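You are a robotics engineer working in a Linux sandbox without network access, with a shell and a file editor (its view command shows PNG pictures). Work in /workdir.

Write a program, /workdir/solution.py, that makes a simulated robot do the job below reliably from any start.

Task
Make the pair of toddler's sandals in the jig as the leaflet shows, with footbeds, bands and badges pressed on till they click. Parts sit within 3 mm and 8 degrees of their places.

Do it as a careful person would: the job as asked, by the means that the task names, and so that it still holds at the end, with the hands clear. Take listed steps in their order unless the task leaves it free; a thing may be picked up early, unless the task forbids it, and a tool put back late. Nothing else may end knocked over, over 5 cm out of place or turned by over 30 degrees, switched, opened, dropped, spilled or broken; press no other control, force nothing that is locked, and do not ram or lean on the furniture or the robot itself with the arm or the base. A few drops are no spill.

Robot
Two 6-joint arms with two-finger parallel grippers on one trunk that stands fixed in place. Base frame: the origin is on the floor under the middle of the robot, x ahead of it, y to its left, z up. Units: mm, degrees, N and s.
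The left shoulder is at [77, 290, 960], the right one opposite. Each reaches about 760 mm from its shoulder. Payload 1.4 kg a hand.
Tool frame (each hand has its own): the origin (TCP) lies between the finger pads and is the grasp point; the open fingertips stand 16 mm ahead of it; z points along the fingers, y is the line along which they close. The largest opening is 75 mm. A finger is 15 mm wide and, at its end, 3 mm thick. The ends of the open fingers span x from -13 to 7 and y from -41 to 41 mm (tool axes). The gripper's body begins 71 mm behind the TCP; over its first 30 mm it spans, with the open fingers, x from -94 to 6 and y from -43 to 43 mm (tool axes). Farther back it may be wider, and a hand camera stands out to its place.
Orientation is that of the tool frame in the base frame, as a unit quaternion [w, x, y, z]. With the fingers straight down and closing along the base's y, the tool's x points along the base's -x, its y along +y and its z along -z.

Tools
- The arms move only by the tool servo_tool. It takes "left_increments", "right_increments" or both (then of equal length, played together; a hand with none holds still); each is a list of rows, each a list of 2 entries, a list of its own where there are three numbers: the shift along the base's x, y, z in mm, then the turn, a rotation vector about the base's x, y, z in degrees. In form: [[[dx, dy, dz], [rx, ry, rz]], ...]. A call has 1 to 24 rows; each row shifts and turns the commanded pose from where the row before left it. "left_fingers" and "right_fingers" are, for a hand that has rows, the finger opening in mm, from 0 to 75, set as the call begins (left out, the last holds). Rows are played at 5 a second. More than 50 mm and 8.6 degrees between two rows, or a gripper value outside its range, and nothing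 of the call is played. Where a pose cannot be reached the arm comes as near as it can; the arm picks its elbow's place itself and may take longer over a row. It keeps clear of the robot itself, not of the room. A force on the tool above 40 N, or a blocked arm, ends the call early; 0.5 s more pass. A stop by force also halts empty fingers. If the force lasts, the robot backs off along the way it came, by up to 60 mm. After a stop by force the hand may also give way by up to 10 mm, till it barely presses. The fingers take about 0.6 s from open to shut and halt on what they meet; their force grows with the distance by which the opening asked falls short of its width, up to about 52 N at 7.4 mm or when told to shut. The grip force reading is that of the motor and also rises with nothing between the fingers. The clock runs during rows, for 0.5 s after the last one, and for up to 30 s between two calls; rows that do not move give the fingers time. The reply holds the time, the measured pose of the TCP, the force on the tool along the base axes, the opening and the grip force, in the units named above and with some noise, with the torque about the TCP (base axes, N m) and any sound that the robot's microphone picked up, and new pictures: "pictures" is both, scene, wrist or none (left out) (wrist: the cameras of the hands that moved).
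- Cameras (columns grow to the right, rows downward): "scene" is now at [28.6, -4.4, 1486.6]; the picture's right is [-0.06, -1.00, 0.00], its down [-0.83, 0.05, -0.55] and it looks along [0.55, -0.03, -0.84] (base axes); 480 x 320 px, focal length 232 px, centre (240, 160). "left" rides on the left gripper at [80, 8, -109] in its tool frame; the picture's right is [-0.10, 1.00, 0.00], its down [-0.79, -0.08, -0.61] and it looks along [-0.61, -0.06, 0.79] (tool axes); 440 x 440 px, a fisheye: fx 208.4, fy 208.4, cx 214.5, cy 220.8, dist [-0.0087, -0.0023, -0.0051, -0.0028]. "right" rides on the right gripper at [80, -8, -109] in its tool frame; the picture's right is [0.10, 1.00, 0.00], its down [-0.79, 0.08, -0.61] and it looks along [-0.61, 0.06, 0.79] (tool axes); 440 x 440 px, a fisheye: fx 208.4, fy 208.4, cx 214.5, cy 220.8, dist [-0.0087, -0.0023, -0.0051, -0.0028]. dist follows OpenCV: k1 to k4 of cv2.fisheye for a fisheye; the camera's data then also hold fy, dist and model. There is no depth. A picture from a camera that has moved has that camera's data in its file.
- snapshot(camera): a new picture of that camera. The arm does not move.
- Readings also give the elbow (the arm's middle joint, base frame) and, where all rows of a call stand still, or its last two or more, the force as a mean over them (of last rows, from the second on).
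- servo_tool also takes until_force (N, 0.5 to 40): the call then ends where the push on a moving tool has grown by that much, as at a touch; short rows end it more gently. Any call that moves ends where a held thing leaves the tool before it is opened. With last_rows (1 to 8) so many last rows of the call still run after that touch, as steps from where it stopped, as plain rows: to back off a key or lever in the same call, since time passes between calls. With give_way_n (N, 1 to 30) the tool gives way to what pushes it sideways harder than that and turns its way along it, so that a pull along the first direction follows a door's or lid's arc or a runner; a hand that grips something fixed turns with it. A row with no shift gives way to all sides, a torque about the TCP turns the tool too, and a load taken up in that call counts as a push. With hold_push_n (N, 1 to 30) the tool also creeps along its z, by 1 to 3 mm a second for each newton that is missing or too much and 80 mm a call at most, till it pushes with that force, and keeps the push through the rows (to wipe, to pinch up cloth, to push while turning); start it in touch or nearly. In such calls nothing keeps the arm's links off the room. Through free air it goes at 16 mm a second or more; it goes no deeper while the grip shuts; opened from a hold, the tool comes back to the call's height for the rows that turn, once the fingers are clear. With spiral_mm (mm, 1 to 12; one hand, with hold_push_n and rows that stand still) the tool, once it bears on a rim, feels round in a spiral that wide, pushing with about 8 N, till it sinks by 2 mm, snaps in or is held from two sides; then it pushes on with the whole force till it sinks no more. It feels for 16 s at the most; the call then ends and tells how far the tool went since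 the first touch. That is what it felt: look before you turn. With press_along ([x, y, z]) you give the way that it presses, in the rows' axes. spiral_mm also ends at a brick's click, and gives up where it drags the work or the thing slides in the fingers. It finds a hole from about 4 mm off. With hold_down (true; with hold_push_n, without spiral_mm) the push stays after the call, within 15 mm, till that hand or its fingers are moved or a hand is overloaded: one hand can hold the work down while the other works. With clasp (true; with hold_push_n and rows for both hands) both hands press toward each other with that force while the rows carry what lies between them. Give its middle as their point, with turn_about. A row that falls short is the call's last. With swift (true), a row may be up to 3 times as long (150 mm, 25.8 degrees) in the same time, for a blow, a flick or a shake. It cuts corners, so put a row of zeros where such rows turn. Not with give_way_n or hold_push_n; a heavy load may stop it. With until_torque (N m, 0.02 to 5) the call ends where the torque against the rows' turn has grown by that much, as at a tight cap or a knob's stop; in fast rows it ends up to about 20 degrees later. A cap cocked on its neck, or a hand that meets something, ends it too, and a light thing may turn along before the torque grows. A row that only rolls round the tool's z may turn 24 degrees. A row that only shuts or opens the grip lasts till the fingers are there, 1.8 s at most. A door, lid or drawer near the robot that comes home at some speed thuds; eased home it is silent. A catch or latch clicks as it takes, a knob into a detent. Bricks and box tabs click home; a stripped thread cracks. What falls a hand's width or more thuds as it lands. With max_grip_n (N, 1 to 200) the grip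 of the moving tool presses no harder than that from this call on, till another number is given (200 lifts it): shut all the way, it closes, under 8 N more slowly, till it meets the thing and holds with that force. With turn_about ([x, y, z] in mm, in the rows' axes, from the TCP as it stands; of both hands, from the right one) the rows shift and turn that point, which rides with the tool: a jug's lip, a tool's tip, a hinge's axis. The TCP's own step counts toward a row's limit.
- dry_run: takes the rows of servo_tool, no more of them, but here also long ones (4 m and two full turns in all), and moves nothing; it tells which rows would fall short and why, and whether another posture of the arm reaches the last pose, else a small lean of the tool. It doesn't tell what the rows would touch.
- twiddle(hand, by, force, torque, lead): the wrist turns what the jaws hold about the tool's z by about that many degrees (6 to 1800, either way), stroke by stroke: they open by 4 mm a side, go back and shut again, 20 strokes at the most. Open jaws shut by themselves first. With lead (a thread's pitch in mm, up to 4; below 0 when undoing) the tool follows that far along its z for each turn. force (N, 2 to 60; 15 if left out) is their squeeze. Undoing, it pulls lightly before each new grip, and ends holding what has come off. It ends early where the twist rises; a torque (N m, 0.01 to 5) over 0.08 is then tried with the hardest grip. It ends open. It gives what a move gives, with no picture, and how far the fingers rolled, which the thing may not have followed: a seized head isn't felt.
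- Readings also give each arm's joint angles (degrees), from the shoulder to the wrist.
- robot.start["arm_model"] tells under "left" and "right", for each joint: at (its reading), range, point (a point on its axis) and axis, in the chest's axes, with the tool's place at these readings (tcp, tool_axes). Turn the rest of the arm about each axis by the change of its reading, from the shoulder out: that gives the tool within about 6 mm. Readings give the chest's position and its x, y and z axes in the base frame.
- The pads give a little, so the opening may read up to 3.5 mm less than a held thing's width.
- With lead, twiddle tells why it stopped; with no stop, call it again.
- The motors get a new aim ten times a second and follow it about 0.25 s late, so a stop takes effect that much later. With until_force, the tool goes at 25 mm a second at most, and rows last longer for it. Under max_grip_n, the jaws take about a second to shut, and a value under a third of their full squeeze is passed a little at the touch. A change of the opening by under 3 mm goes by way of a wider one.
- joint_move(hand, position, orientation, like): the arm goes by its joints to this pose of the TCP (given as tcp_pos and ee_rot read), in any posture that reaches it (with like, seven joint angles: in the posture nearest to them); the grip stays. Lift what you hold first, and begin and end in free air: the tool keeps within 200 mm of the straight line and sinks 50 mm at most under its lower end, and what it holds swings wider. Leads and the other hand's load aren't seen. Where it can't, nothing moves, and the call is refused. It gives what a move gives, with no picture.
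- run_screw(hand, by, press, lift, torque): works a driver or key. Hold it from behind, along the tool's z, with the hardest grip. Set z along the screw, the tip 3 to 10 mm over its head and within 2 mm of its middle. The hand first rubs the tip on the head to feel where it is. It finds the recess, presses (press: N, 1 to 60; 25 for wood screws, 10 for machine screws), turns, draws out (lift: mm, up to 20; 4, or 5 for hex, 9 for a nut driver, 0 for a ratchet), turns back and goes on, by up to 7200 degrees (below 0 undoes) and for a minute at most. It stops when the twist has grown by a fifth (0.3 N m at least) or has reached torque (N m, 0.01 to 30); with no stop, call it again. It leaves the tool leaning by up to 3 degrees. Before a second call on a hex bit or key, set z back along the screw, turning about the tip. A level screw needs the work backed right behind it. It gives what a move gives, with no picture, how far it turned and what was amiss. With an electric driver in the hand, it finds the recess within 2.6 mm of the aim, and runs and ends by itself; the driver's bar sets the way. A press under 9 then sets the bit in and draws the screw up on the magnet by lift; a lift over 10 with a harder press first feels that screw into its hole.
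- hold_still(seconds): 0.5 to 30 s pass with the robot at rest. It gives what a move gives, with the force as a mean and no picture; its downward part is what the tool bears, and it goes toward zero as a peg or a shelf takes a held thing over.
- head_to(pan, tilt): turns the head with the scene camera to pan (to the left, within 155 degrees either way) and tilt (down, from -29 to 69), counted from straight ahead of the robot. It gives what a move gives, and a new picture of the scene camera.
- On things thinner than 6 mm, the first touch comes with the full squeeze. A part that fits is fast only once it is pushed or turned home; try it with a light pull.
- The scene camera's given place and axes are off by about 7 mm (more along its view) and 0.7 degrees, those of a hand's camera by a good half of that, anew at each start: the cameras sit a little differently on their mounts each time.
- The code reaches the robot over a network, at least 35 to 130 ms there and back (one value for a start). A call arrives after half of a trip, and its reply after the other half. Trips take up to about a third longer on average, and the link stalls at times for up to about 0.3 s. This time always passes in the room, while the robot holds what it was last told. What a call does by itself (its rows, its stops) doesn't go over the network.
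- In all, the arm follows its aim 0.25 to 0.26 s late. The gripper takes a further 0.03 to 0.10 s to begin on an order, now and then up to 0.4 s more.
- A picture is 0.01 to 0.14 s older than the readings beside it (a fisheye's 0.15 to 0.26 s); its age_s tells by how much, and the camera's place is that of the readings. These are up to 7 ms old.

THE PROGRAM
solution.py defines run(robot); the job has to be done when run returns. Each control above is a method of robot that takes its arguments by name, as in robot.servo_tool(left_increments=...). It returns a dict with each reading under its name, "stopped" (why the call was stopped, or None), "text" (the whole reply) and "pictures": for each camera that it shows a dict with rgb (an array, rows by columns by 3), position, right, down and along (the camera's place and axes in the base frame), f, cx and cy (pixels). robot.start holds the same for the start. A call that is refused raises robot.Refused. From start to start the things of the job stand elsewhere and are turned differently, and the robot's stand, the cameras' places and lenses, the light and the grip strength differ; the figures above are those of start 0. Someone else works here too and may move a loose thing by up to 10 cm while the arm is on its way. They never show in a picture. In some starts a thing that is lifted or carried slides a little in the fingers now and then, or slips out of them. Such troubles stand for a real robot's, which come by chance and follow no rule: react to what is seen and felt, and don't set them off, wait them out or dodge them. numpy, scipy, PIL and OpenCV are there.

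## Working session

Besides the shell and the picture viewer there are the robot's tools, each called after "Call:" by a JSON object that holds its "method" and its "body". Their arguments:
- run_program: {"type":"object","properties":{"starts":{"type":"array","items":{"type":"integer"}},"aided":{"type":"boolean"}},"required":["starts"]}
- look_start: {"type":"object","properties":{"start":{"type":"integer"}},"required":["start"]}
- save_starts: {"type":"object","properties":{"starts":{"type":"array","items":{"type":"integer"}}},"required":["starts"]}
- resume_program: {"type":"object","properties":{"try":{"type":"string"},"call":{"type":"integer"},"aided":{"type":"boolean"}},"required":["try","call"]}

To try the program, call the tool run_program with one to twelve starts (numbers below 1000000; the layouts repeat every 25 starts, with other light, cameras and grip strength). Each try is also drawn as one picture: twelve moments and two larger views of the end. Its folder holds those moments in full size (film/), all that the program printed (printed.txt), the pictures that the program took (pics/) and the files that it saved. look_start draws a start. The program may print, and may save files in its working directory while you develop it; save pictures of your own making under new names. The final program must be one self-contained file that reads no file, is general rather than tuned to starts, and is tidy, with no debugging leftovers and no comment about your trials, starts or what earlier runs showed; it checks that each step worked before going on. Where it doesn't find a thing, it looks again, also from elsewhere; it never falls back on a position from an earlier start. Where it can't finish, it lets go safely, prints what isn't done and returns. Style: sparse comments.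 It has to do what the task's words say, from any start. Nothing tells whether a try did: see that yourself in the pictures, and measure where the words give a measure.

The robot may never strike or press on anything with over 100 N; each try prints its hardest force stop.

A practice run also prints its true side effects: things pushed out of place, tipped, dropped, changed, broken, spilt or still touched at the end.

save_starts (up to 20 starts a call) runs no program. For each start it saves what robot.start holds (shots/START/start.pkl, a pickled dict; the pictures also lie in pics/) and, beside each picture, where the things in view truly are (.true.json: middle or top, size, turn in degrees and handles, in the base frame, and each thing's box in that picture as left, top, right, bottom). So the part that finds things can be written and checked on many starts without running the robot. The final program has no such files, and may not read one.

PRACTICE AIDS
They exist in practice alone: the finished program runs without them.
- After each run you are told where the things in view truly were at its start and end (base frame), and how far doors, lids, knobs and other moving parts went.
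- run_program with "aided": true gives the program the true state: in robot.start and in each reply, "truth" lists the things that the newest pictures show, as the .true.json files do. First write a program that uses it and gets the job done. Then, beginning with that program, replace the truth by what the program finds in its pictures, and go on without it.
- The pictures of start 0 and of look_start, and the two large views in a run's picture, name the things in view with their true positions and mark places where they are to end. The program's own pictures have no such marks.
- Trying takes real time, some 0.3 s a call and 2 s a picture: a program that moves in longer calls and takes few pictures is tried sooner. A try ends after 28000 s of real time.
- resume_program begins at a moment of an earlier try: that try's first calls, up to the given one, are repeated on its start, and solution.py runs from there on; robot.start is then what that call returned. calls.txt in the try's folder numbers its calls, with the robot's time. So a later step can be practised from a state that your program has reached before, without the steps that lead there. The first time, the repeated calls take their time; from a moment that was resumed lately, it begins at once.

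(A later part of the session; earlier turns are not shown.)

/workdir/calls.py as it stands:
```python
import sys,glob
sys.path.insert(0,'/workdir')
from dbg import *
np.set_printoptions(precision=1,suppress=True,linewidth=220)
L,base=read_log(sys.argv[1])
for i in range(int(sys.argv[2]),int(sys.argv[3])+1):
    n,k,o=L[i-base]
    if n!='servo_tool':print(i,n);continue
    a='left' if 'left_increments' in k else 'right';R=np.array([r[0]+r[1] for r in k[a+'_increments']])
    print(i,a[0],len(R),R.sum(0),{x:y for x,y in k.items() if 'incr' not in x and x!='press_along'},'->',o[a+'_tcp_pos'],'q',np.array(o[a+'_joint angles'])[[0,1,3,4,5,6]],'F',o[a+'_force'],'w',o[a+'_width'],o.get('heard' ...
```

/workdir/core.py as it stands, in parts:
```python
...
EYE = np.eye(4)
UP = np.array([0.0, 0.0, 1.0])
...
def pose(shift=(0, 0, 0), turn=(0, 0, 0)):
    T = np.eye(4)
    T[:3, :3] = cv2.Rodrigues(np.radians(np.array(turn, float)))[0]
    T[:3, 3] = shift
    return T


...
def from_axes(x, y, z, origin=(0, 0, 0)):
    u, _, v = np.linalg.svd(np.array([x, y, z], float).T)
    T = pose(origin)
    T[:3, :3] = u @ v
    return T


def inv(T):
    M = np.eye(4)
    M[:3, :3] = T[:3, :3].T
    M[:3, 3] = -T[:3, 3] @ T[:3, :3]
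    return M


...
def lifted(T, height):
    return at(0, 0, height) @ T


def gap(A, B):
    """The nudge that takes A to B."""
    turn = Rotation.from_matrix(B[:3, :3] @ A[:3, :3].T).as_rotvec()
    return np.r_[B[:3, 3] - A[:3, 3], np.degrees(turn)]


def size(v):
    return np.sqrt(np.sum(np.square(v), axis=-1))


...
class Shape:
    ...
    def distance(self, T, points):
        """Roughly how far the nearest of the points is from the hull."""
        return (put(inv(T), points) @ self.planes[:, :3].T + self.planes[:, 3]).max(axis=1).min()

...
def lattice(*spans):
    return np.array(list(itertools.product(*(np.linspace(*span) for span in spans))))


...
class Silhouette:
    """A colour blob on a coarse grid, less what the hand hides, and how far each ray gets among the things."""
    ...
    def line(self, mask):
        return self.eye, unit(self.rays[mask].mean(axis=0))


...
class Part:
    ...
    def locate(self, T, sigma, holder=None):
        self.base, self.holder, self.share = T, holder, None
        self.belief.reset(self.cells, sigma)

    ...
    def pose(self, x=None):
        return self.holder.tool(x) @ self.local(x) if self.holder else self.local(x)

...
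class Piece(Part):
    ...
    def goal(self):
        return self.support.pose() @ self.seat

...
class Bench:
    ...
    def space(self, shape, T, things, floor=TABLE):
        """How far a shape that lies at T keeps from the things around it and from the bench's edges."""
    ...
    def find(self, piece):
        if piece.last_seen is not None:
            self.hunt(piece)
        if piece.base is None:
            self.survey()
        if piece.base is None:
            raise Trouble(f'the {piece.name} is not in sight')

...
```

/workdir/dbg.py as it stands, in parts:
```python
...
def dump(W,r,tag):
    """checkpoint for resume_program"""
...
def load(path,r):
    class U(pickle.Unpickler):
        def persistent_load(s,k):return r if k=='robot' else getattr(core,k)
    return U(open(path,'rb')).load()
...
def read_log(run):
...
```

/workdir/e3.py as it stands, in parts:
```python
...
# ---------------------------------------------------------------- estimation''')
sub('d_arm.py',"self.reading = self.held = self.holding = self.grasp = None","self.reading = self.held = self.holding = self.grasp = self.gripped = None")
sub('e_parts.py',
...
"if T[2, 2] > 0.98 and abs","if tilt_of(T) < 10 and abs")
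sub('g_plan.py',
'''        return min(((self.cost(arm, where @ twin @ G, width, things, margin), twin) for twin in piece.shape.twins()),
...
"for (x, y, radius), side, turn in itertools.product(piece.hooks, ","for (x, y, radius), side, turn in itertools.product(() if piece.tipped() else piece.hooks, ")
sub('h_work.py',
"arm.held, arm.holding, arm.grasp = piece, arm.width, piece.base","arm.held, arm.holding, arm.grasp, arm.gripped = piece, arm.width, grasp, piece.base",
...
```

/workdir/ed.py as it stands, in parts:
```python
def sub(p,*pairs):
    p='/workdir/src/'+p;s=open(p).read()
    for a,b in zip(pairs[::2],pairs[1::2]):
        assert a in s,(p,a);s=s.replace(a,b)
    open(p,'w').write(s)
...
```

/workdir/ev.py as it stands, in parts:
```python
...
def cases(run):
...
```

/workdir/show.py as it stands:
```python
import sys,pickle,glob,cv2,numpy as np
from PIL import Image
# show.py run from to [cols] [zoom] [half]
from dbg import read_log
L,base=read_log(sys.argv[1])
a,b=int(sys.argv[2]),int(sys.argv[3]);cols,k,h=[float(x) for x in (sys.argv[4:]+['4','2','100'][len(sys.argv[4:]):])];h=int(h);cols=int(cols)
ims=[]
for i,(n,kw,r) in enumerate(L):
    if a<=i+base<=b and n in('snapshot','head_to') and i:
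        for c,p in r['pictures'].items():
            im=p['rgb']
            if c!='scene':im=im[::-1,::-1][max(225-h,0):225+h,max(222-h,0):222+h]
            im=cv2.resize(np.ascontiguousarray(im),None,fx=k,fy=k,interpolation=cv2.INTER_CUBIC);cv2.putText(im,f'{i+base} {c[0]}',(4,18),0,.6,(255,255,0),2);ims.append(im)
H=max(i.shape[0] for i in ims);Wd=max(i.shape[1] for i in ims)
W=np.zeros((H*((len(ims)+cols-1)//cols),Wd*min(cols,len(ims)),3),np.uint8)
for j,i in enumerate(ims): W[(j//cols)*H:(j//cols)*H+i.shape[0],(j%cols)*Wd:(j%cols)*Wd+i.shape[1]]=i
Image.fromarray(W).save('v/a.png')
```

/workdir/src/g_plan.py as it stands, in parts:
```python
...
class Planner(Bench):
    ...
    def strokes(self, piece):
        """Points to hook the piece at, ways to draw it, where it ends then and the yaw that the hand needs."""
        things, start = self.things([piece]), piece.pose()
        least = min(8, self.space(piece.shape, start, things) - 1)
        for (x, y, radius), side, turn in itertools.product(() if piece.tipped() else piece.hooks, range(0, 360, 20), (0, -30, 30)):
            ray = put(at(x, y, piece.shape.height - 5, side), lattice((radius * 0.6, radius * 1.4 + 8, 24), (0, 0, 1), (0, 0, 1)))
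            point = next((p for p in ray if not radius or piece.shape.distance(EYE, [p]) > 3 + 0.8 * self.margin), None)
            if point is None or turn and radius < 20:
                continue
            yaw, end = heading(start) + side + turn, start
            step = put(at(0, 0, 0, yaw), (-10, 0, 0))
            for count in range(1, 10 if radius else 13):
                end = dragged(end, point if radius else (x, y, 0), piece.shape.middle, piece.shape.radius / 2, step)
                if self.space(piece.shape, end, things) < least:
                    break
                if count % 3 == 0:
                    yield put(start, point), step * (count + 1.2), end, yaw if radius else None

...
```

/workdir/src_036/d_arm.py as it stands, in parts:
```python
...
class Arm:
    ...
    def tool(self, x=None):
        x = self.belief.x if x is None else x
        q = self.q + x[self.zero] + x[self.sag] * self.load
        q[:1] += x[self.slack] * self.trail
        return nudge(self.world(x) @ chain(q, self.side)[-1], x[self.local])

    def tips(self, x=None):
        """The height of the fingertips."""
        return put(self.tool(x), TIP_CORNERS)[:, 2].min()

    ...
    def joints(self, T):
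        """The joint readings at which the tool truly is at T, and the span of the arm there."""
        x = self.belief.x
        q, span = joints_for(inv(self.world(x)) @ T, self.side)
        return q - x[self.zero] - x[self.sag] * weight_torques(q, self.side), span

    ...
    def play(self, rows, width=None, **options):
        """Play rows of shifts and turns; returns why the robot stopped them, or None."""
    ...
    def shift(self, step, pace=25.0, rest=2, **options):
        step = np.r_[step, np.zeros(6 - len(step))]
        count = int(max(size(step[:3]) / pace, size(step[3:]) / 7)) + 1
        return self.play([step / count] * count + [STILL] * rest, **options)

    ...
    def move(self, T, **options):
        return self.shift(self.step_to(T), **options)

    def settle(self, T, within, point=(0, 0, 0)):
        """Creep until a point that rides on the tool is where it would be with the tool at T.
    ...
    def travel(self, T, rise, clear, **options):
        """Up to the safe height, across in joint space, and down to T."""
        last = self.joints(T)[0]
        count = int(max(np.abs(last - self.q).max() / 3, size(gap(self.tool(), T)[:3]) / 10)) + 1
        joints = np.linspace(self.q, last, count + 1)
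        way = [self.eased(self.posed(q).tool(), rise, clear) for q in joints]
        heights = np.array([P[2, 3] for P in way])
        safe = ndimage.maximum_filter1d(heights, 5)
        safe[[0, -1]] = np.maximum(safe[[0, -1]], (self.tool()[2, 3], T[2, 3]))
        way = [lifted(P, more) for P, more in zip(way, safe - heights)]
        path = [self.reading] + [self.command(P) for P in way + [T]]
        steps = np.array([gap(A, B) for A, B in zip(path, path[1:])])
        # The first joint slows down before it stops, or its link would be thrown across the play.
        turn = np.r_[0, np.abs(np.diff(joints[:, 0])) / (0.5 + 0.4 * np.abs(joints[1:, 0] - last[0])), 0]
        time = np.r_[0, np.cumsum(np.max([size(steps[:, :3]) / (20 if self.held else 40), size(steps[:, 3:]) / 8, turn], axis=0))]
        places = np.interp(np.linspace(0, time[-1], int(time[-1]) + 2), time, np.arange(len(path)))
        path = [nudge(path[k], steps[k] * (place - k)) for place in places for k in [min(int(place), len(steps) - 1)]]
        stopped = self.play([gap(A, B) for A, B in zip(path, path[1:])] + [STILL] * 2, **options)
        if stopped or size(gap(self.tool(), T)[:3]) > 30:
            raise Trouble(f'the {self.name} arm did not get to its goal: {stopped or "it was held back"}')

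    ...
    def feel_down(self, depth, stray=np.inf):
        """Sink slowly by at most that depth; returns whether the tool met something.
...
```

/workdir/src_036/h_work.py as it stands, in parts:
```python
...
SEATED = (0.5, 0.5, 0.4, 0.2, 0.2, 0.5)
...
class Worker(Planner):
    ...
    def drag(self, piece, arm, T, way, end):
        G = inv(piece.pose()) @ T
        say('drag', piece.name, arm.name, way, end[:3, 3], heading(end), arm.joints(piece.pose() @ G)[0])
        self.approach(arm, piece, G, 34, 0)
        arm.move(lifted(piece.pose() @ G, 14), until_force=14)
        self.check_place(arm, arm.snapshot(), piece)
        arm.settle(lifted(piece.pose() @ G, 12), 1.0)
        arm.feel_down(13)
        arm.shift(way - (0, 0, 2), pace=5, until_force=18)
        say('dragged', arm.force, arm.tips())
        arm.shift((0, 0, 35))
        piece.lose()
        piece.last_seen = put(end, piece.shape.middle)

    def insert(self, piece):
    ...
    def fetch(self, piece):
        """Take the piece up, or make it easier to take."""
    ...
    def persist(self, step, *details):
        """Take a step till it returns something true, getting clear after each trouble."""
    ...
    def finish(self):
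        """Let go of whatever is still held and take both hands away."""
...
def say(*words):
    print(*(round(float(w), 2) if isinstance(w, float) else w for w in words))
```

```bash
cd /workdir && grep -n -B8 -A2 "left arm met something" runs/036_start276/out.txt | grep -v watch | cut -c1-200; n=$(grep -B3 "left arm met something" runs/036_start276/out.txt | grep -oE "# [0-9]+" | tail -1 | cut -c3-); python3 calls.py 036_276 $((n-8)) $((n+1))
```

```text
132-drag left light module left [-90.51 -47.03   0.  ] [596.32 647.58 740.  ] 27.45 [-29.22  83.71  37.35   0.9   89.82 -87.97]
133-confirm left light module 0.29 [679.09 692.79 747.92] tint (np.float64(1.0), np.float32(0.6644015))
134-resight left light module [(np.float64(0.97), np.float64(4.05), array([682.32, 693.96, 739.7 ]))]
135-confirm left light module 0.96 [680.93 695.89 747.72] tint (np.float64(1.0), np.float32(0.8363591))
136-confirm left light module 0.47 [681.51 696.7  747.76] tint (np.float64(1.0), np.float32(0.8442114))
137-resight left light module [(np.float64(0.92), np.float64(5.18), array([683.58, 696.22, 739.7 ]))]
138-confirm left light module 0.93 [684.83 697.55 747.72] tint (np.float64(1.0), np.float32(0.8557813))
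139-   # 250 stopped in row 2 (left hand): the force on the tool passed its limit at 40 N (the readings are from after the stop)
140:the left arm met something
141-confirm left light module 0.81 [684.12 696.34 747.6 ] tint (np.float64(1.0), np.float32(0.87585765))
142-drag left light module left [-89.45 -49.01   0.  ] [605.19 653.09 739.6 ] 28.73 [-37.8   89.46  30.6   -3.77  83.55  88.17]
242 l 7 [  1.2   6.8  -2.5   1.4   0.5 -14.6] {'left_fingers': 75.0} -> [631.9, 667.3, 848.2] q [-32.5  66.8  45.7  13.8  91.7   3.6] F [4.5, 1.8, 0.4] w 75.0  
243 snapshot
244 l 4 [-23.7 -13.   18.7   0.3  -0.   -0.5] {'left_fingers': 75.0} -> [608.4, 652.4, 867.2] q [-32.5  56.2  61.9   8.1  91.7   3.3] F [5.5, 1.9, -0.5] w 75.0  
245 snapshot
246 l 16 [ 62.1  41.6 -49.1  65.4  36.1 -55.9] {'left_fingers': 0.0} -> [672.5, 700.0, 819.4] q [-29.8  81.3  33.8   7.5  89.4 -88.5] F [-6.5, -3.9, 1.8] w 0.0  
247 snapshot
248 l 3 [  5.8  -2.1 -19.4   0.   -0.8   0.9] {'until_force': 14} -> [680.7, 696.9, 803.4] q [-29.2  85.8  29.5   5.7  90.  -87.8] F [-6.2, -3.9, 1.5] w 0.0  
249 snapshot
250 l 3 [-0.8  6.  -4.8 -0.5  0.7  0.8] {} -> [679.7, 700.7, 792.6] q [-29.3  87.4  30.2   1.9  90.8 -89.2] F [-5.1, -2.7, -2.5] w 0.0  stopped in row 2 (
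251 l 4 [ 0.  0. 30.  0.  0.  0.] {} -> [678.1, 698.8, 823.6] q [-29.2  82.2  32.6   6.1  90.8 -88.7] F [5.8, 3.3, -1.9] w 0.0  
```

```bash
cd /workdir && cat > t64.py <<'E'
from dbg import *
for run in sys.argv[1:]:
    L,base=read_log(run);f=open(read_log.dir+'/cases.pk','rb');C=[]
    try:
        while 1:C.append(pickle.load(f))
    except EOFError:pass
    for c in C:
        if c['shape'].colour!='green':continue
        o=[]
        for l in c['looks']:
            e,r=Silhouette.line(l,l.seen);p=e+r*(748-e[2])/r[2];o.append(f"{p[0]:.0f},{p[1]:.0f} e{np.degrees(np.arcsin(-r[2])):.0f} d{size(p-e):.0f} n{l.seen.sum()}")
        print(run,c['i'],' | '.join(o))
E
python3 t64.py 036_326 036_276 036_301 036_251; python3 calls.py 036_326 118 130
```

```text
036_326 132 693,700 e33 d328 n310 | 728,720 e24 d235 n788 | 696,703 e34 d279 n450 | 701,704 e30 d212 n808
036_326 143 684,693 e36 d276 n425 | 696,700 e28 d205 n805 | 698,705 e26 d242 n606 | 697,702 e36 d264 n510
036_276 137 673,688 e34 d337 n283 | 691,695 e27 d220 n794 | 677,692 e28 d203 n823 | 674,690 e30 d216 n745
036_276 161 674,688 e34 d338 n296 | 676,690 e29 d207 n783 | 674,691 e28 d229 n647 | 673,688 e30 d203 n818
036_276 182 674,688 e33 d343 n278 | 679,691 e29 d211 n773 | 674,690 e28 d228 n649 | 673,689 e30 d203 n813
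036_276 204 674,689 e33 d339 n275 | 713,704 e25 d241 n765 | 677,693 e30 d217 n751 | 674,689 e31 d218 n724
036_276 223 674,690 e34 d339 n287 | 681,695 e28 d212 n801 | 675,692 e30 d216 n751 | 677,690 e28 d213 n734
036_276 243 674,689 e34 d339 n292 | 677,695 e29 d207 n799 | 675,691 e29 d211 n738 | 677,691 e28 d207 n795
036_276 275 674,690 e34 d326 n319 | 676,691 e29 d205 n832 | 680,693 e28 d199 n894
036_276 297 587,655 e45 d266 n552 | 593,657 e45 d202 n954 | 587,654 e38 d182 n1146 | 590,656 e44 d200 n956
036_301 140 692,685 e33 d343 n266 | 735,708 e24 d253 n703 | 695,688 e35 d300 n396 | 692,684 e29 d242 n563
036_301 150 692,685 e36 d278 n442 | 707,692 e26 d224 n707 | 694,686 e30 d227 n655 | 694,685 e27 d228 n625
036_301 175 615,639 e45 d270 n510 | 634,650 e39 d220 n863 | 621,641 e48 d299 n424 | 619,641 e46 d223 n775
036_251 125 692,683 e33 d280 n436 | 691,682 e27 d213 n693 | 689,682 e26 d235 n570 | 690,681 e26 d211 n705
036_251 147 676,674 e33 d344 n268 | 675,673 e27 d210 n724 | 675,675 e26 d193 n858 | 672,672 e26 d206 n730
036_251 167 589,635 e43 d274 n497 | 593,636 e42 d210 n833 | 598,641 e39 d195 n1009 | 587,633 e44 d205 n868
118 l 3 [ 1.9 -5.2 -4.8 -0.1  0.4  0.2] {} -> [675.7, 697.0, 794.3] q [-37.9  85.1  37.7  -6.4  82.8  87.9] F [3.9, 2.7, -0.7] w 0.0  
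119 l 3 [ 0.8  0.9  4.3  0.3 -0.3  0.2] {} -> [676.4, 696.9, 797.0] q [-37.7  84.7  38.3  -6.8  83.3  88.1] F [5.2, 5.0, -3.4] w 0.0  
120 l 9 [  0.   0. -13.   0.   0.   0.] {'until_force': 6} -> [677.1, 697.6, 797.8] q [-37.7  84.9  38.1  -7.3  83.3  88. ] F [-1.8, -1.2, 0.6] w 0.0  stopped in row 3 (
121 l 10 [  0.    0.  -13.8   0.    0.    0. ] {'until_force': 9} -> [677.2, 699.6, 792.6] q [-37.8  86.4  36.   -6.7  83.2  88. ] F [5.6, 5.3, -3.9] w 0.0  stopped in row 5 (
122 l 6 [ 0.   0.  -8.6  0.   0.   0. ] {'until_force': 9} -> [678.0, 698.9, 794.9] q [-37.8  86.1  36.5  -7.4  83.3  88.3] F [2.8, 2.5, -1.4] w 0.0  stopped in row 4 (
123 l 23 [-90.5 -47.1  -2.    0.    0.    0. ] {'until_force': 18} -> [586.2, 651.6, 786.5] q [-39.9  62.9  89.3 -35.8  81.6  87.6] F [2.0, 2.0, -2.1] w 0.0  
124 l 4 [ 0.  0. 35.  0.  0.  0.] {} -> [586.6, 652.9, 825.9] q [-40.   56.9  91.1 -32.4  81.6  87.6] F [2.0, 1.4, -2.6] w 0.0  
125 l 16 [-41.2 -31.9  70.2  44.2  59.5 -51.7] {'left_fingers': 75.0} -> [547.3, 618.1, 893.4] q [-33.1  48.6  60.6  32.9  91.1   3.6] F [4.1, 2.5, 0.7] w 75.1  
126 snapshot
127 l 6 [ 92.1  54.3 -42.8   9.2 -13.3  -0.8] {'left_fingers': 75.0} -> [638.4, 673.2, 854.0] q [-32.7  69.8  38.8  17.1  91.4   2.8] F [-6.2, -4.0, 0.1] w 75.1  
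128 snapshot
129 l 5 [-45.1 -32.   39.5  -6.9   5.1  14.8] {'left_fingers': 75.0} -> [593.8, 642.2, 891.4] q [-30.6  58.7  46.1  31.3 101.9  15.8] F [5.3, 4.5, -0.7] w 75.1  
130 snapshot
```

```bash
cd /workdir && cat > t65.py <<'E'
from dbg import *
for run in sys.argv[1:]:
    L,base=read_log(run);D=[];big=[]
    for i in range(2,len(L)):
        n,k,o=L[i]
        if n=='snapshot' and k['camera']!='scene' and L[i-1][0]=='servo_tool':
            a=k['camera']
            if a+'_tcp_pos' not in o:print(list(o));raise SystemExit
            d=size(np.array(o[a+'_tcp_pos'])-L[i-1][2][a+'_tcp_pos']);D.append(d)
            if d>0.8:big.append((i+base,round(float(d),1)))
    print(run,len(D),np.percentile(D,[50,90,97]).round(2),big[:20])
E
python3 t65.py 036_326 036_276 036_301 036_261 036_271 036_292
```

```text
['stopped', 'text', 'taken', 'truth', 'pictures']
```

```bash
cd /workdir && cat > t65.py <<'E'
from dbg import *
for run in sys.argv[1:]:
    L,base=read_log(run);D={'left':[],'right':[]}
    for i in range(2,len(L)):
        n,k,o=L[i]
        if n=='snapshot' and k['camera']!='scene' and L[i-1][0]=='servo_tool':
            a=k['camera'];r=L[i-1][2];w,x,y,z=r[a+'_ee_rot']
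            T=pose(r[a+'_tcp_pos'],np.degrees(Rotation.from_quat([x,y,z,w]).as_rotvec()));p=o['pictures'][a]
            M=inv(T)@from_axes(p['right'],p['down'],p['along'],p['position']);D[a].append((i+base,M))
    for a,v in D.items():
        if not v:continue
        m=np.median([M for i,M in v],axis=0);m=from_axes(*m[:3,:3].T,m[:3,3]);d=np.array([gap(m,M) for i,M in v]);s=size(d[:,:3]);t=size(d[:,3:])
        print(run,a,len(v),np.percentile(s,[50,90,97]).round(2),np.percentile(t,[50,90,97]).round(2),[(v[k][0],round(float(s[k]),1),round(float(t[k]),1)) for k in np.where((s>.8)|(t>.4))[0]][:14])
print(o.get('taken'),{k:v for k,v in p.items() if k!='rgb'})
E
python3 t65.py 036_326 036_276 036_301 036_261 036_271 036_292
```

```text
036_326 left 62 [0.54 1.02 1.21] [0.09 0.14 0.16] [(23, 1.2, 0.1), (27, 1.3, 0.2), (31, 1.0, 0.1), (60, 1.0, 0.1), (68, 1.0, 0.1), (70, 1.1, 0.1), (103, 0.9, 0.1), (117, 1.3, 0.1), (137, 1.2, 0.1), (183, 0.9, 0.0)]
036_326 right 8 [0.54 0.96 1.06] [0.09 0.1  0.11] [(11, 0.8, 0.1), (13, 1.1, 0.1), (17, 0.9, 0.1)]
036_276 left 92 [0.47 1.51 1.73] [0.08 0.12 0.14] [(25, 1.2, 0.1), (27, 1.4, 0.1), (29, 0.9, 0.1), (31, 0.8, 0.0), (33, 0.9, 0.1), (35, 1.0, 0.1), (45, 0.9, 0.1), (74, 1.9, 0.1), (76, 1.9, 0.0), (122, 1.6, 0.1), (124, 1.6, 0.0), (141, 1.2, 0.0), (143, 1.5, 0.1), (165, 1.6, 0.1)]
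036_276 right 8 [1.25 1.5  1.57] [0.11 0.17 0.18] [(11, 1.6, 0.1), (13, 0.9, 0.0), (15, 1.4, 0.1), (17, 1.1, 0.2), (19, 1.5, 0.1), (48, 1.5, 0.1), (50, 1.1, 0.2)]
036_301 left 59 [0.46 0.88 0.98] [0.08 0.12 0.13] [(31, 0.9, 0.0), (33, 1.1, 0.1), (35, 1.0, 0.1), (63, 1.6, 0.1), (73, 0.9, 0.1), (97, 0.9, 0.1), (101, 0.9, 0.1), (185, 0.8, 0.1)]
036_301 right 10 [0.52 1.43 1.46] [0.07 0.1  0.1 ] [(11, 1.5, 0.1), (15, 1.3, 0.1), (19, 1.4, 0.1)]
036_261 left 54 [0.49 1.08 1.47] [0.08 0.12 0.14] [(21, 0.8, 0.1), (23, 0.9, 0.0), (29, 1.1, 0.1), (31, 0.9, 0.1), (58, 1.4, 0.1), (66, 1.5, 0.1), (68, 1.3, 0.1), (171, 1.1, 0.0), (175, 0.9, 0.0), (323, 1.3, 0.2), (325, 1.7, 0.1), (366, 0.8, 0.0), (441, 1.0, 0.1), (449, 1.0, 0.1)]
036_261 right 60 [0.61 1.53 2.01] [0.07 0.12 0.14] [(9, 1.6, 0.2), (11, 0.8, 0.0), (15, 1.3, 0.1), (94, 2.3, 0.1), (102, 2.4, 0.1), (104, 1.9, 0.1), (207, 1.1, 0.0), (259, 0.9, 0.1), (263, 1.4, 0.1), (272, 0.9, 0.1), (391, 0.9, 0.1), (398, 1.5, 0.1), (400, 1.4, 0.1), (462, 1.4, 0.0)]
036_271 left 70 [0.5  1.31 1.76] [0.1  0.16 0.21] [(23, 1.2, 0.1), (25, 1.2, 0.1), (29, 1.0, 0.2), (90, 1.0, 0.2), (92, 1.1, 0.1), (136, 1.0, 0.2), (141, 1.1, 0.3), (162, 0.8, 0.1), (192, 0.8, 0.1), (330, 1.4, 0.1), (334, 2.1, 0.2), (336, 1.8, 0.2), (341, 2.3, 0.2), (349, 1.5, 0.2)]
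036_271 right 52 [1.1  2.18 2.87] [0.1  0.16 0.22] [(7, 0.8, 0.1), (9, 2.7, 0.2), (11, 1.6, 0.1), (13, 2.1, 0.2), (15, 3.0, 0.3), (17, 1.3, 0.1), (42, 1.0, 0.1), (71, 0.9, 0.0), (73, 1.0, 0.1), (80, 3.6, 0.1), (252, 1.4, 0.2), (256, 1.5, 0.1), (273, 1.2, 0.0), (277, 1.2, 0.1)]
036_292 left 118 [0.68 1.38 1.8 ] [0.08 0.13 0.16] [(23, 1.5, 0.1), (25, 2.1, 0.2), (27, 1.1, 0.1), (29, 1.5, 0.1), (31, 1.0, 0.1), (58, 1.9, 0.2), (66, 1.4, 0.2), (68, 1.2, 0.1), (103, 1.1, 0.1), (105, 1.1, 0.1), (160, 1.1, 0.1), (164, 1.3, 0.0), (166, 1.3, 0.1), (171, 1.1, 0.1)]
036_292 right 48 [0.89 1.96 3.3 ] [0.08 0.11 0.18] [(7, 1.1, 0.1), (9, 0.9, 0.1), (11, 3.3, 0.2), (13, 1.4, 0.1), (15, 1.1, 0.1), (17, 3.3, 0.1), (42, 1.0, 0.1), (93, 3.3, 0.1), (280, 1.0, 0.0), (285, 0.9, 0.1), (307, 1.0, 0.0), (317, 1.0, 0.1), (319, 1.1, 0.1), (325, 0.9, 0.1)]
None {'position': array([ 392.4, -152. ,  960.3]), 'right': array([-0.94,  0.34, -0.05]), 'down': array([0.18, 0.6 , 0.78]), 'along': array([ 0.3 ,  0.72, -0.62]), 'f': 208.4, 'cx': 214.5, 'cy': 220.8, 'fy': 208.4, 'dist': array([-0.01, -0.  , -0.01, -0.  ]), 'model': 'fisheye', 'age_s': 0.26}
```

```bash
cd /workdir && python3 show.py 036_326 126 137 3 1.3 160; python3 calls.py 036_326 131 137; python3 - <<'E'
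from dbg import *
L,base=read_log('036_326')
for i in (127,134,136):
    print(i,np.array([r[0]+r[1] for r in L[i][1]['left_increments']]).round(1).tolist(),L[i][2]['time_s']-L[i-2][2]['time_s'])
    print(L[i+1][2]['pictures']['left']['age_s'],L[i][2]['text'][-300:])
E
```

```text
131 l 6 [ 44.8  28.9 -32.2   6.8  -5.9 -14.6] {'left_fingers': 75.0} -> [637.0, 671.8, 861.8] q [-32.6  68.6  39.4  17.7  91.6   3.4] F [-6.4, -4.4, 0.6] w 75.1  
132 snapshot
133 l 3 [-3.8  0.2 -9.1 -0.1  0.2 -0.3] {'left_fingers': 75.0} -> [631.0, 670.9, 847.3] q [-32.9  67.5  44.3  14.6  91.4   3.2] F [5.7, 4.4, -1.4] w 75.1  
134 snapshot
135 l 4 [ 0.  0. 30.  0.  0.  0.] {} -> [634.0, 672.9, 884.4] q [-32.9  66.1  39.5  19.7  91.2   3.1] F [-6.2, -2.9, -1.3] w 75.1  
136 l 4 [-43.8 -29.5  14.8  -4.8   7.4  -0.3] {'left_fingers': 75.0} -> [586.3, 641.2, 894.5] q [-33.   55.2  51.8  28.1  90.8   2.8] F [4.4, 2.6, -0.3] w 75.1  
137 snapshot
127 [[23.4, 13.7, -5.9, 2.2, -2.9, -0.1], [26.6, 16.8, -10.0, 2.5, -3.7, -0.2], [26.3, 16.3, -11.4, 2.8, -4.1, -0.2], [15.8, 7.6, -15.5, 1.8, -2.6, -0.3], [0.0, 0.0, 0.0, 0.0, 0.0, 0.0], [0.0, 0.0, 0.0, 0.0, 0.0, 0.0]] 2.0
0.199 orce: 0.0
right_joint angles: [-51.0, 5.9, 0.0, 89.6, 76.3, 91.0, -10.3]
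right_elbow: [90.2, -337.0, 1222.9]
left joints allow a turn about the tool's z of: [120.0, -110.0]
chest position: [-0.1, 0.1, 960.0]
chest axes: [[1.0, 0.0, 0.0], [0.0, 1.0, 0.0], [0.0, 0.0, 1.0]]
head pan, tilt: [21.2, 59.2]Traceback (most recent call last):
  File "<stdin>", line 4, in <module>
KeyError: 'left_increments'
```

View /workdir/v/a.png

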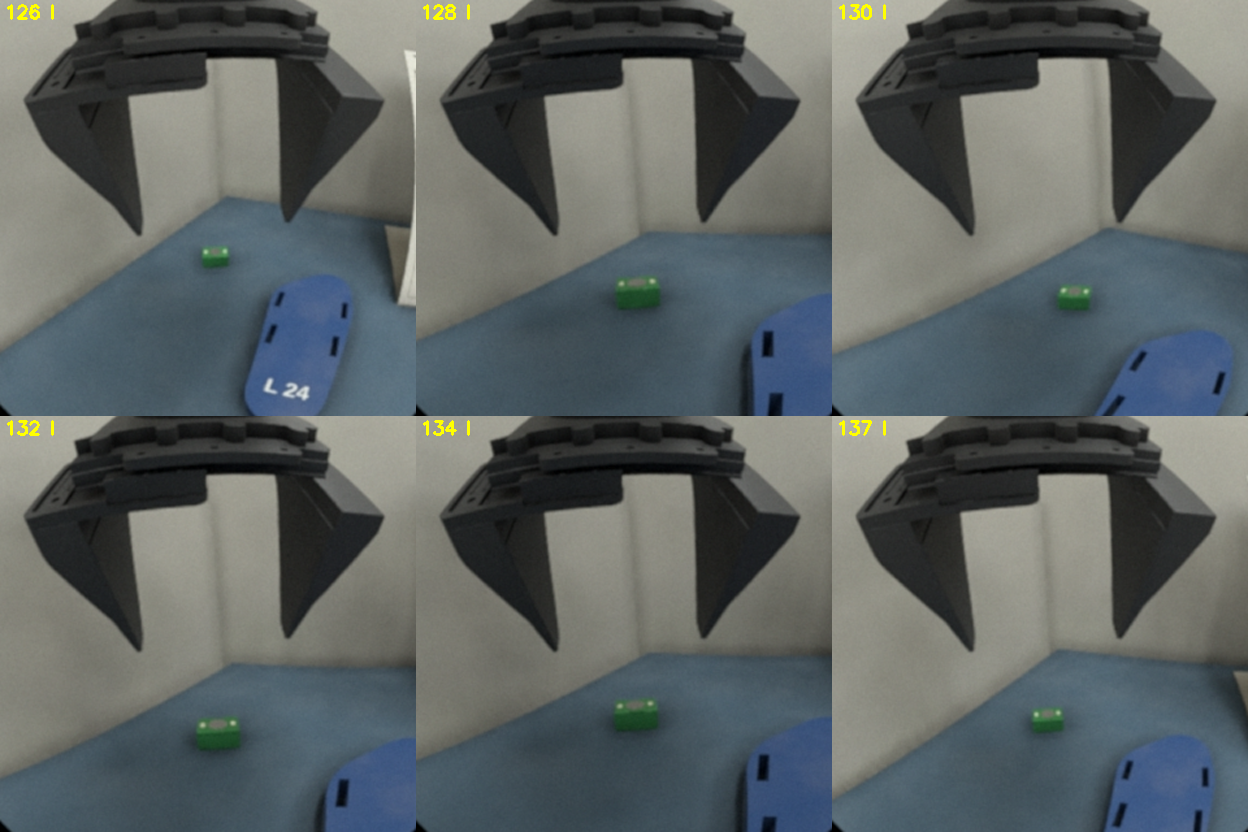

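```bash
cd /workdir && python3 - <<'E'
from ed import *
sub('d_arm.py',"""        # The first joint slows down before it stops, or its link would be thrown across the play.
        turn = np.r_[0, np.abs(np.diff(joints[:, 0])) / (0.5 + 0.4 * np.abs(joints[1:, 0] - last[0])), 0]
""","""        # The big joints slow down before they stop, or the links would swing on and be thrown across the play.
        speed = (0.5 + 0.4 * np.abs(joints[1:] - last))[:, :3] * (1, 2, 2)
        turn = np.r_[0, (np.abs(np.diff(joints[:, :3], axis=0)) / speed).max(axis=1), 0]
""")
sub('g_plan.py',"lattice((radius * 0.6, radius * 1.4 + 8, 24)","lattice((radius * 0.6, radius * 1.4 + 16, 32)",
"piece.shape.distance(EYE, [p]) > 3 + 0.8 * self.margin), None)","piece.shape.distance(EYE, [p]) > beyond), None)",
"""        least = min(8, self.space(piece.shape, start, things) - 1)
""","""        least = min(8, self.space(piece.shape, start, things) - 1)
        beyond = 3 + self.margin * (1.8 if piece.shape.small else 0.8)
""","step * (count + 1.2), end","step * (count + 0.5 + beyond / 10), end")
sub('h_work.py',"""        arm.settle(lifted(piece.pose() @ G, 12), 1.0)
        arm.feel_down(13)
        arm.shift(way - (0, 0, 2), pace=5, until_force=18)
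""","""        arm.settle(lifted(piece.pose() @ G, 12), 1.6)
        # With the arm stretched out, friction swamps the force reading, so the fingers sink by a set way.
        arm.move(lifted(piece.pose() @ G, -2), pace=4)
        say('hooked', arm.force, arm.tips(), gap(arm.tool(), piece.pose() @ G))
        arm.shift(way - (0, 0, 1), pace=5, until_force=22)
""")
E
python3 build.py; cat > sol_far.py <<'E'
import sys; sys.path.insert(0,'/workdir')
from exp import *
@harness
def run(W,r):
    r.cap=500
    sole,p=W.pieces[0],W.pieces[2]
    W.obstacles[sole.shape]=sole.pose();sole.locate(sole.goal(),SEATED)
    dump(W,r,'far')
    try:W.persist(lambda:(p.base is None and W.find(p)) or W.fetch(p) and p.holder)
    except Trouble as e:print('GAVE UP',e)
    print('HELD' if p.holder else 'NOT HELD')
    dump(W,r,'end');W.finish()
E
cp sol_far.py solution.py
```

```text
(no output)
```

Call:
{"method": "run_program", "body": {"starts": [1,26,51,76,101,126], "aided": true}}

```text
start 1: the program ran to its end; ended at 133 s after 53 calls; force stops 0; side effects: none; picture: runs/037_start1/film.png
truly, at the start (base frame, mm): left sandal sole middle [513.0, 429.0, 752.0], turned 102.0 degrees; heel cushion middle [443.0, 563.0, 748.0], turned 20.0 degrees; squeaker middle [637.0, 397.0, 748.0], turned -105.0 degrees; light module middle [679.0, 683.0, 748.0], turned 120.0 degrees; right sandal sole middle [504.0, 45.0, 752.0], turned -90.0 degrees; heel cushion middle [389.0, -223.0, 748.0], turned 87.0 degrees; squeaker middle [588.0, 118.0, 748.0], turned -4.0 degrees; light module middle [361.0, 35.0, 748.0], turned -86.0 degrees; left sandal footbed middle [600.0, 555.0, 747.0], turned -86.0 degrees; orange low sandal band middle [315.0, 561.0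, 763.0], turned 150.0 degrees; teal high sandal band middle [293.0, 390.0, 769.0], turned -54.0 degrees; yellow star badge middle [315.0, 219.0, 759.0], turned -90.0 degrees; right sandal footbed middle [408.0, -87.0, 747.0], turned -102.0 degrees; teal low sandal band middle [325.0, 116.0, 763.0], turned -51.0 degrees; orange high sandal band middle [650.0, -54.0, 769.0], turned -56.0 degrees; purple flower badge middle [315.0, 280.0, 759.0], turned -90.0 degrees
truly, at the end (base frame, mm): left sandal sole middle [513.0, 429.0, 752.0], turned 102.0 degrees; heel cushion middle [443.0, 563.0, 748.0], turned 20.0 degrees; light module middle [679.0, 683.0, 748.0], turned 120.0 degrees; right sandal sole middle [504.0, 45.0, 752.0], turned -90.0 degrees; heel cushion middle [389.0, -223.0, 748.0], turned 87.0 degrees; light module middle [361.0, 35.0, 748.0], turned -86.0 degrees; left sandal footbed middle [600.0, 555.0, 747.0], turned -86.0 degrees; orange low sandal band middle [315.0, 561.0, 763.0], turned 150.0 degrees; teal high sandal band middle [293.0, 390.0, 769.0], turned -54.0 degrees; right sandal footbed middle [408.0, -87.0, 747.0], turned -102.0 degrees; teal low sandal band middle [325.0, 116.0, 763.0], turned -51.0 degrees; orange high sandal band middle [650.0, -54.0, 769.0], turned -56.0 degrees; spare sealer arm middle [300.0, -662.0, 776.0], turned -90.0 degrees; timer module middle [327.0, -400.0, 757.0], turned -90.0 degrees; insulating bar middle [390.0, -660.0, 765.0], turned -90.0 degrees; sealer handle middle [330.0, -300.0, 751.0], turned -90.0 degrees

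start 26: the program ran to its end; ended at 130 s after 53 calls; force stops 0; side effects: none; picture: runs/037_start26/film.png
truly, at the start (base frame, mm): left sandal sole middle [513.0, 429.0, 752.0], turned 102.0 degrees; heel cushion middle [443.0, 563.0, 748.0], turned 20.0 degrees; light module middle [679.0, 683.0, 748.0], turned 120.0 degrees; right sandal sole middle [504.0, 45.0, 752.0], turned -90.0 degrees; heel cushion middle [389.0, -223.0, 748.0], turned 87.0 degrees; squeaker middle [588.0, 118.0, 748.0], turned -4.0 degrees; light module middle [361.0, 35.0, 748.0], turned -86.0 degrees; left sandal footbed middle [600.0, 555.0, 747.0], turned -86.0 degrees; orange low sandal band middle [315.0, 561.0, 763.0], turned 150.0 degrees; teal high sandal band middle [293.0, 390.0, 769.0], turned -54.0 degrees; yellow star badge middle [315.0, 219.0, 759.0], turned -90.0 degrees; right sandal footbed middle [408.0, -87.0, 747.0], turned -102.0 degrees; teal low sandal band middle [325.0, 116.0, 763.0], turned -51.0 degrees; orange high sandal band middle [650.0, -54.0, 769.0], turned -56.0 degrees; purple flower badge middle [315.0, 280.0, 759.0], turned -90.0 degrees; sealer handle middle [330.0, -300.0, 751.0], turned -90.0 degrees
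truly, at the end (base frame, mm): left sandal sole middle [513.0, 429.0, 752.0], turned 102.0 degrees; heel cushion middle [443.0, 563.0, 748.0], turned 20.0 degrees; light module middle [679.0, 683.0, 748.0], turned 120.0 degrees; right sandal sole middle [504.0, 45.0, 752.0], turned -90.0 degrees; heel cushion middle [389.0, -223.0, 748.0], turned 87.0 degrees; light module middle [361.0, 35.0, 748.0], turned -86.0 degrees; left sandal footbed middle [600.0, 555.0, 747.0], turned -86.0 degrees; orange low sandal band middle [315.0, 561.0, 763.0], turned 150.0 degrees; teal high sandal band middle [293.0, 390.0, 769.0], turned -54.0 degrees; right sandal footbed middle [408.0, -87.0, 747.0], turned -102.0 degrees; teal low sandal band middle [325.0, 116.0, 763.0], turned -51.0 degrees; orange high sandal band middle [650.0, -54.0, 769.0], turned -56.0 degrees; timer module middle [327.0, -400.0, 757.0], turned -90.0 degrees; spare sealer arm middle [300.0, -662.0, 776.0], turned -90.0 degrees; insulating bar middle [390.0, -660.0, 765.0], turned -90.0 degrees; sealer handle middle [330.0, -300.0, 751.0], turned -90.0 degrees

start 51: the program ran to its end; ended at 133 s after 53 calls; force stops 0; side effects: none; picture: runs/037_start51/film.png
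truly, at the start (base frame, mm): left sandal sole middle [513.0, 429.0, 752.0], turned 102.0 degrees; heel cushion middle [443.0, 563.0, 748.0], turned 20.0 degrees; light module middle [679.0, 683.0, 748.0], turned 120.0 degrees; right sandal sole middle [504.0, 45.0, 752.0], turned -90.0 degrees; heel cushion middle [389.0, -223.0, 748.0], turned 87.0 degrees; squeaker middle [588.0, 118.0, 748.0], turned -4.0 degrees; light module middle [361.0, 35.0, 748.0], turned -86.0 degrees; left sandal footbed middle [600.0, 555.0, 747.0], turned -86.0 degrees; orange low sandal band middle [315.0, 561.0, 763.0], turned 150.0 degrees; teal high sandal band middle [293.0, 390.0, 769.0], turned -54.0 degrees; yellow star badge middle [315.0, 219.0, 759.0], turned -90.0 degrees; right sandal footbed middle [408.0, -87.0, 747.0], turned -102.0 degrees; teal low sandal band middle [325.0, 116.0, 763.0], turned -51.0 degrees; orange high sandal band middle [650.0, -54.0, 769.0], turned -56.0 degrees; purple flower badge middle [315.0, 280.0, 759.0], turned -90.0 degrees; sealer handle middle [330.0, -300.0, 751.0], turned -90.0 degrees
truly, at the end (base frame, mm): left sandal sole middle [513.0, 429.0, 752.0], turned 102.0 degrees; light module middle [679.0, 683.0, 748.0], turned 120.0 degrees; right sandal sole middle [504.0, 45.0, 752.0], turned -90.0 degrees; heel cushion middle [389.0, -223.0, 748.0], turned 87.0 degrees; light module middle [361.0, 35.0, 748.0], turned -86.0 degrees; left sandal footbed middle [600.0, 555.0, 747.0], turned -86.0 degrees; teal high sandal band middle [293.0, 390.0, 769.0], turned -54.0 degrees; right sandal footbed middle [408.0, -87.0, 747.0], turned -102.0 degrees; teal low sandal band middle [325.0, 116.0, 763.0], turned -51.0 degrees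; orange high sandal band middle [650.0, -54.0, 769.0], turned -56.0 degrees; spare sealer arm middle [300.0, -662.0, 776.0], turned -90.0 degrees; timer module middle [327.0, -400.0, 757.0], turned -90.0 degrees; insulating bar middle [390.0, -660.0, 765.0], turned -90.0 degrees; sealer handle middle [330.0, -300.0, 751.0], turned -90.0 degrees; glass cloth cover middle [490.0, -395.0, 749.0], turned 0.0 degrees; clamp strip middle [490.0, -325.0, 753.0], turned 0.0 degrees

start 76: the program ran to its end; ended at 130 s after 53 calls; force stops 0; side effects: none; picture: runs/037_start76/film.png
truly, at the start (base frame, mm): left sandal sole middle [513.0, 429.0, 752.0], turned 102.0 degrees; heel cushion middle [443.0, 563.0, 748.0], turned 20.0 degrees; light module middle [679.0, 683.0, 748.0], turned 120.0 degrees; right sandal sole middle [504.0, 45.0, 752.0], turned -90.0 degrees; heel cushion middle [389.0, -223.0, 748.0], turned 87.0 degrees; squeaker middle [588.0, 118.0, 748.0], turned -4.0 degrees; light module middle [361.0, 35.0, 748.0], turned -86.0 degrees; left sandal footbed middle [600.0, 555.0, 747.0], turned -86.0 degrees; orange low sandal band middle [315.0, 561.0, 763.0], turned 150.0 degrees; teal high sandal band middle [293.0, 390.0, 769.0], turned -54.0 degrees; yellow star badge middle [315.0, 219.0, 759.0], turned -90.0 degrees; right sandal footbed middle [408.0, -87.0, 747.0], turned -102.0 degrees; teal low sandal band middle [325.0, 116.0, 763.0], turned -51.0 degrees; orange high sandal band middle [650.0, -54.0, 769.0], turned -56.0 degrees; purple flower badge middle [315.0, 280.0, 759.0], turned -90.0 degrees; sealer handle middle [330.0, -300.0, 751.0], turned -90.0 degrees
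truly, at the end (base frame, mm): left sandal sole middle [513.0, 429.0, 752.0], turned 102.0 degrees; heel cushion middle [443.0, 563.0, 748.0], turned 20.0 degrees; light module middle [679.0, 683.0, 748.0], turned 120.0 degrees; right sandal sole middle [504.0, 45.0, 752.0], turned -90.0 degrees; heel cushion middle [389.0, -223.0, 748.0], turned 87.0 degrees; light module middle [361.0, 35.0, 748.0], turned -86.0 degrees; left sandal footbed middle [600.0, 555.0, 747.0], turned -86.0 degrees; teal high sandal band middle [293.0, 390.0, 769.0], turned -54.0 degrees; right sandal footbed middle [408.0, -87.0, 747.0], turned -102.0 degrees; teal low sandal band middle [325.0, 116.0, 763.0], turned -51.0 degrees; orange high sandal band middle [650.0, -54.0, 769.0], turned -56.0 degrees; spare sealer arm middle [300.0, -662.0, 776.0], turned -90.0 degrees; timer module middle [327.0, -400.0, 757.0], turned -90.0 degrees; insulating bar middle [390.0, -660.0, 765.0], turned -90.0 degrees; sealer handle middle [330.0, -300.0, 751.0], turned -90.0 degrees; glass cloth cover middle [490.0, -395.0, 749.0], turned 0.0 degrees

start 101: the program ran to its end; ended at 128 s after 53 calls; force stops 0; side effects: none; picture: runs/037_start101/film.png
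truly, at the start (base frame, mm): left sandal sole middle [513.0, 429.0, 752.0], turned 102.0 degrees; heel cushion middle [443.0, 563.0, 748.0], turned 20.0 degrees; squeaker middle [637.0, 397.0, 748.0], turned -105.0 degrees; light module middle [679.0, 683.0, 748.0], turned 120.0 degrees; right sandal sole middle [504.0, 45.0, 752.0], turned -90.0 degrees; heel cushion middle [389.0, -223.0, 748.0], turned 87.0 degrees; squeaker middle [588.0, 118.0, 748.0], turned -4.0 degrees; light module middle [361.0, 35.0, 748.0], turned -86.0 degrees; left sandal footbed middle [600.0, 555.0, 747.0], turned -86.0 degrees; orange low sandal band middle [315.0, 561.0, 763.0], turned 150.0 degrees; teal high sandal band middle [293.0, 390.0, 769.0], turned -54.0 degrees; yellow star badge middle [315.0, 219.0, 759.0], turned -90.0 degrees; right sandal footbed middle [408.0, -87.0, 747.0], turned -102.0 degrees; teal low sandal band middle [325.0, 116.0, 763.0], turned -51.0 degrees; orange high sandal band middle [650.0, -54.0, 769.0], turned -56.0 degrees; purple flower badge middle [315.0, 280.0, 759.0], turned -90.0 degrees
truly, at the end (base frame, mm): left sandal sole middle [513.0, 429.0, 752.0], turned 102.0 degrees; heel cushion middle [443.0, 563.0, 748.0], turned 20.0 degrees; light module middle [679.0, 683.0, 748.0], turned 120.0 degrees; right sandal sole middle [504.0, 45.0, 752.0], turned -90.0 degrees; heel cushion middle [389.0, -223.0, 748.0], turned 87.0 degrees; light module middle [361.0, 35.0, 748.0], turned -86.0 degrees; left sandal footbed middle [600.0, 555.0, 747.0], turned -86.0 degrees; orange low sandal band middle [315.0, 561.0, 763.0], turned 150.0 degrees; teal high sandal band middle [293.0, 390.0, 769.0], turned -54.0 degrees; right sandal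 footbed middle [408.0, -87.0, 747.0], turned -102.0 degrees; teal low sandal band middle [325.0, 116.0, 763.0], turned -51.0 degrees; orange high sandal band middle [650.0, -54.0, 769.0], turned -56.0 degrees; purple flower badge middle [315.0, 280.0, 759.0], turned -90.0 degrees; timer module middle [327.0, -400.0, 757.0], turned -90.0 degrees; spare sealer arm middle [300.0, -662.0, 776.0], turned -90.0 degrees; insulating bar middle [390.0, -660.0, 765.0], turned -90.0 degrees

start 126: the program ran to its end; ended at 131 s after 52 calls; force stops 0; side effects: none; picture: runs/037_start126/film.png
truly, at the start (base frame, mm): left sandal sole middle [513.0, 429.0, 752.0], turned 102.0 degrees; heel cushion middle [443.0, 563.0, 748.0], turned 20.0 degrees; squeaker middle [637.0, 397.0, 748.0], turned -105.0 degrees; light module middle [679.0, 683.0, 748.0], turned 120.0 degrees; right sandal sole middle [504.0, 45.0, 752.0], turned -90.0 degrees; heel cushion middle [389.0, -223.0, 748.0], turned 87.0 degrees; squeaker middle [588.0, 118.0, 748.0], turned -4.0 degrees; light module middle [361.0, 35.0, 748.0], turned -86.0 degrees; left sandal footbed middle [600.0, 555.0, 747.0], turned -86.0 degrees; orange low sandal band middle [315.0, 561.0, 763.0], turned 150.0 degrees; teal high sandal band middle [293.0, 390.0, 769.0], turned -54.0 degrees; yellow star badge middle [315.0, 219.0, 759.0], turned -90.0 degrees; right sandal footbed middle [408.0, -87.0, 747.0], turned -102.0 degrees; teal low sandal band middle [325.0, 116.0, 763.0], turned -51.0 degrees; orange high sandal band middle [650.0, -54.0, 769.0], turned -56.0 degrees; purple flower badge middle [315.0, 280.0, 759.0], turned -90.0 degrees
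truly, at the end (base frame, mm): left sandal sole middle [513.0, 429.0, 752.0], turned 102.0 degrees; heel cushion middle [443.0, 563.0, 748.0], turned 20.0 degrees; light module middle [679.0, 683.0, 748.0], turned 120.0 degrees; right sandal sole middle [504.0, 45.0, 752.0], turned -90.0 degrees; heel cushion middle [389.0, -223.0, 748.0], turned 87.0 degrees; light module middle [361.0, 35.0, 748.0], turned -86.0 degrees; left sandal footbed middle [600.0, 555.0, 747.0], turned -86.0 degrees; orange low sandal band middle [315.0, 561.0, 763.0], turned 150.0 degrees; teal high sandal band middle [293.0, 390.0, 769.0], turned -54.0 degrees; right sandal footbed middle [408.0, -87.0, 747.0], turned -102.0 degrees; teal low sandal band middle [325.0, 116.0, 763.0], turned -51.0 degrees; orange high sandal band middle [650.0, -54.0, 769.0], turned -56.0 degrees; purple flower badge middle [315.0, 280.0, 759.0], turned -90.0 degrees; spare sealer arm middle [300.0, -662.0, 776.0], turned -90.0 degrees; timer module middle [327.0, -400.0, 757.0], turned -90.0 degrees; insulating bar middle [390.0, -660.0, 765.0], turned -90.0 degrees
```

```bash
cd /workdir && tail -8 runs/037_start1/out.txt
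```

```text
  File "/workdir/core.py", line 733, in pose
    return self.holder.tool(x) @ self.local(x) if self.holder else self.local(x)
                                                                   ~~~~~~~~~~^^^
  File "/workdir/core.py", line 729, in local
    pivot = PINCH if self.holder else self.base[:3, 3]
                                      ~~~~~~~~~^^^^^^^
TypeError: 'NoneType' object is not subscriptable
ended 07:19:16 cpu 25.313842163
```

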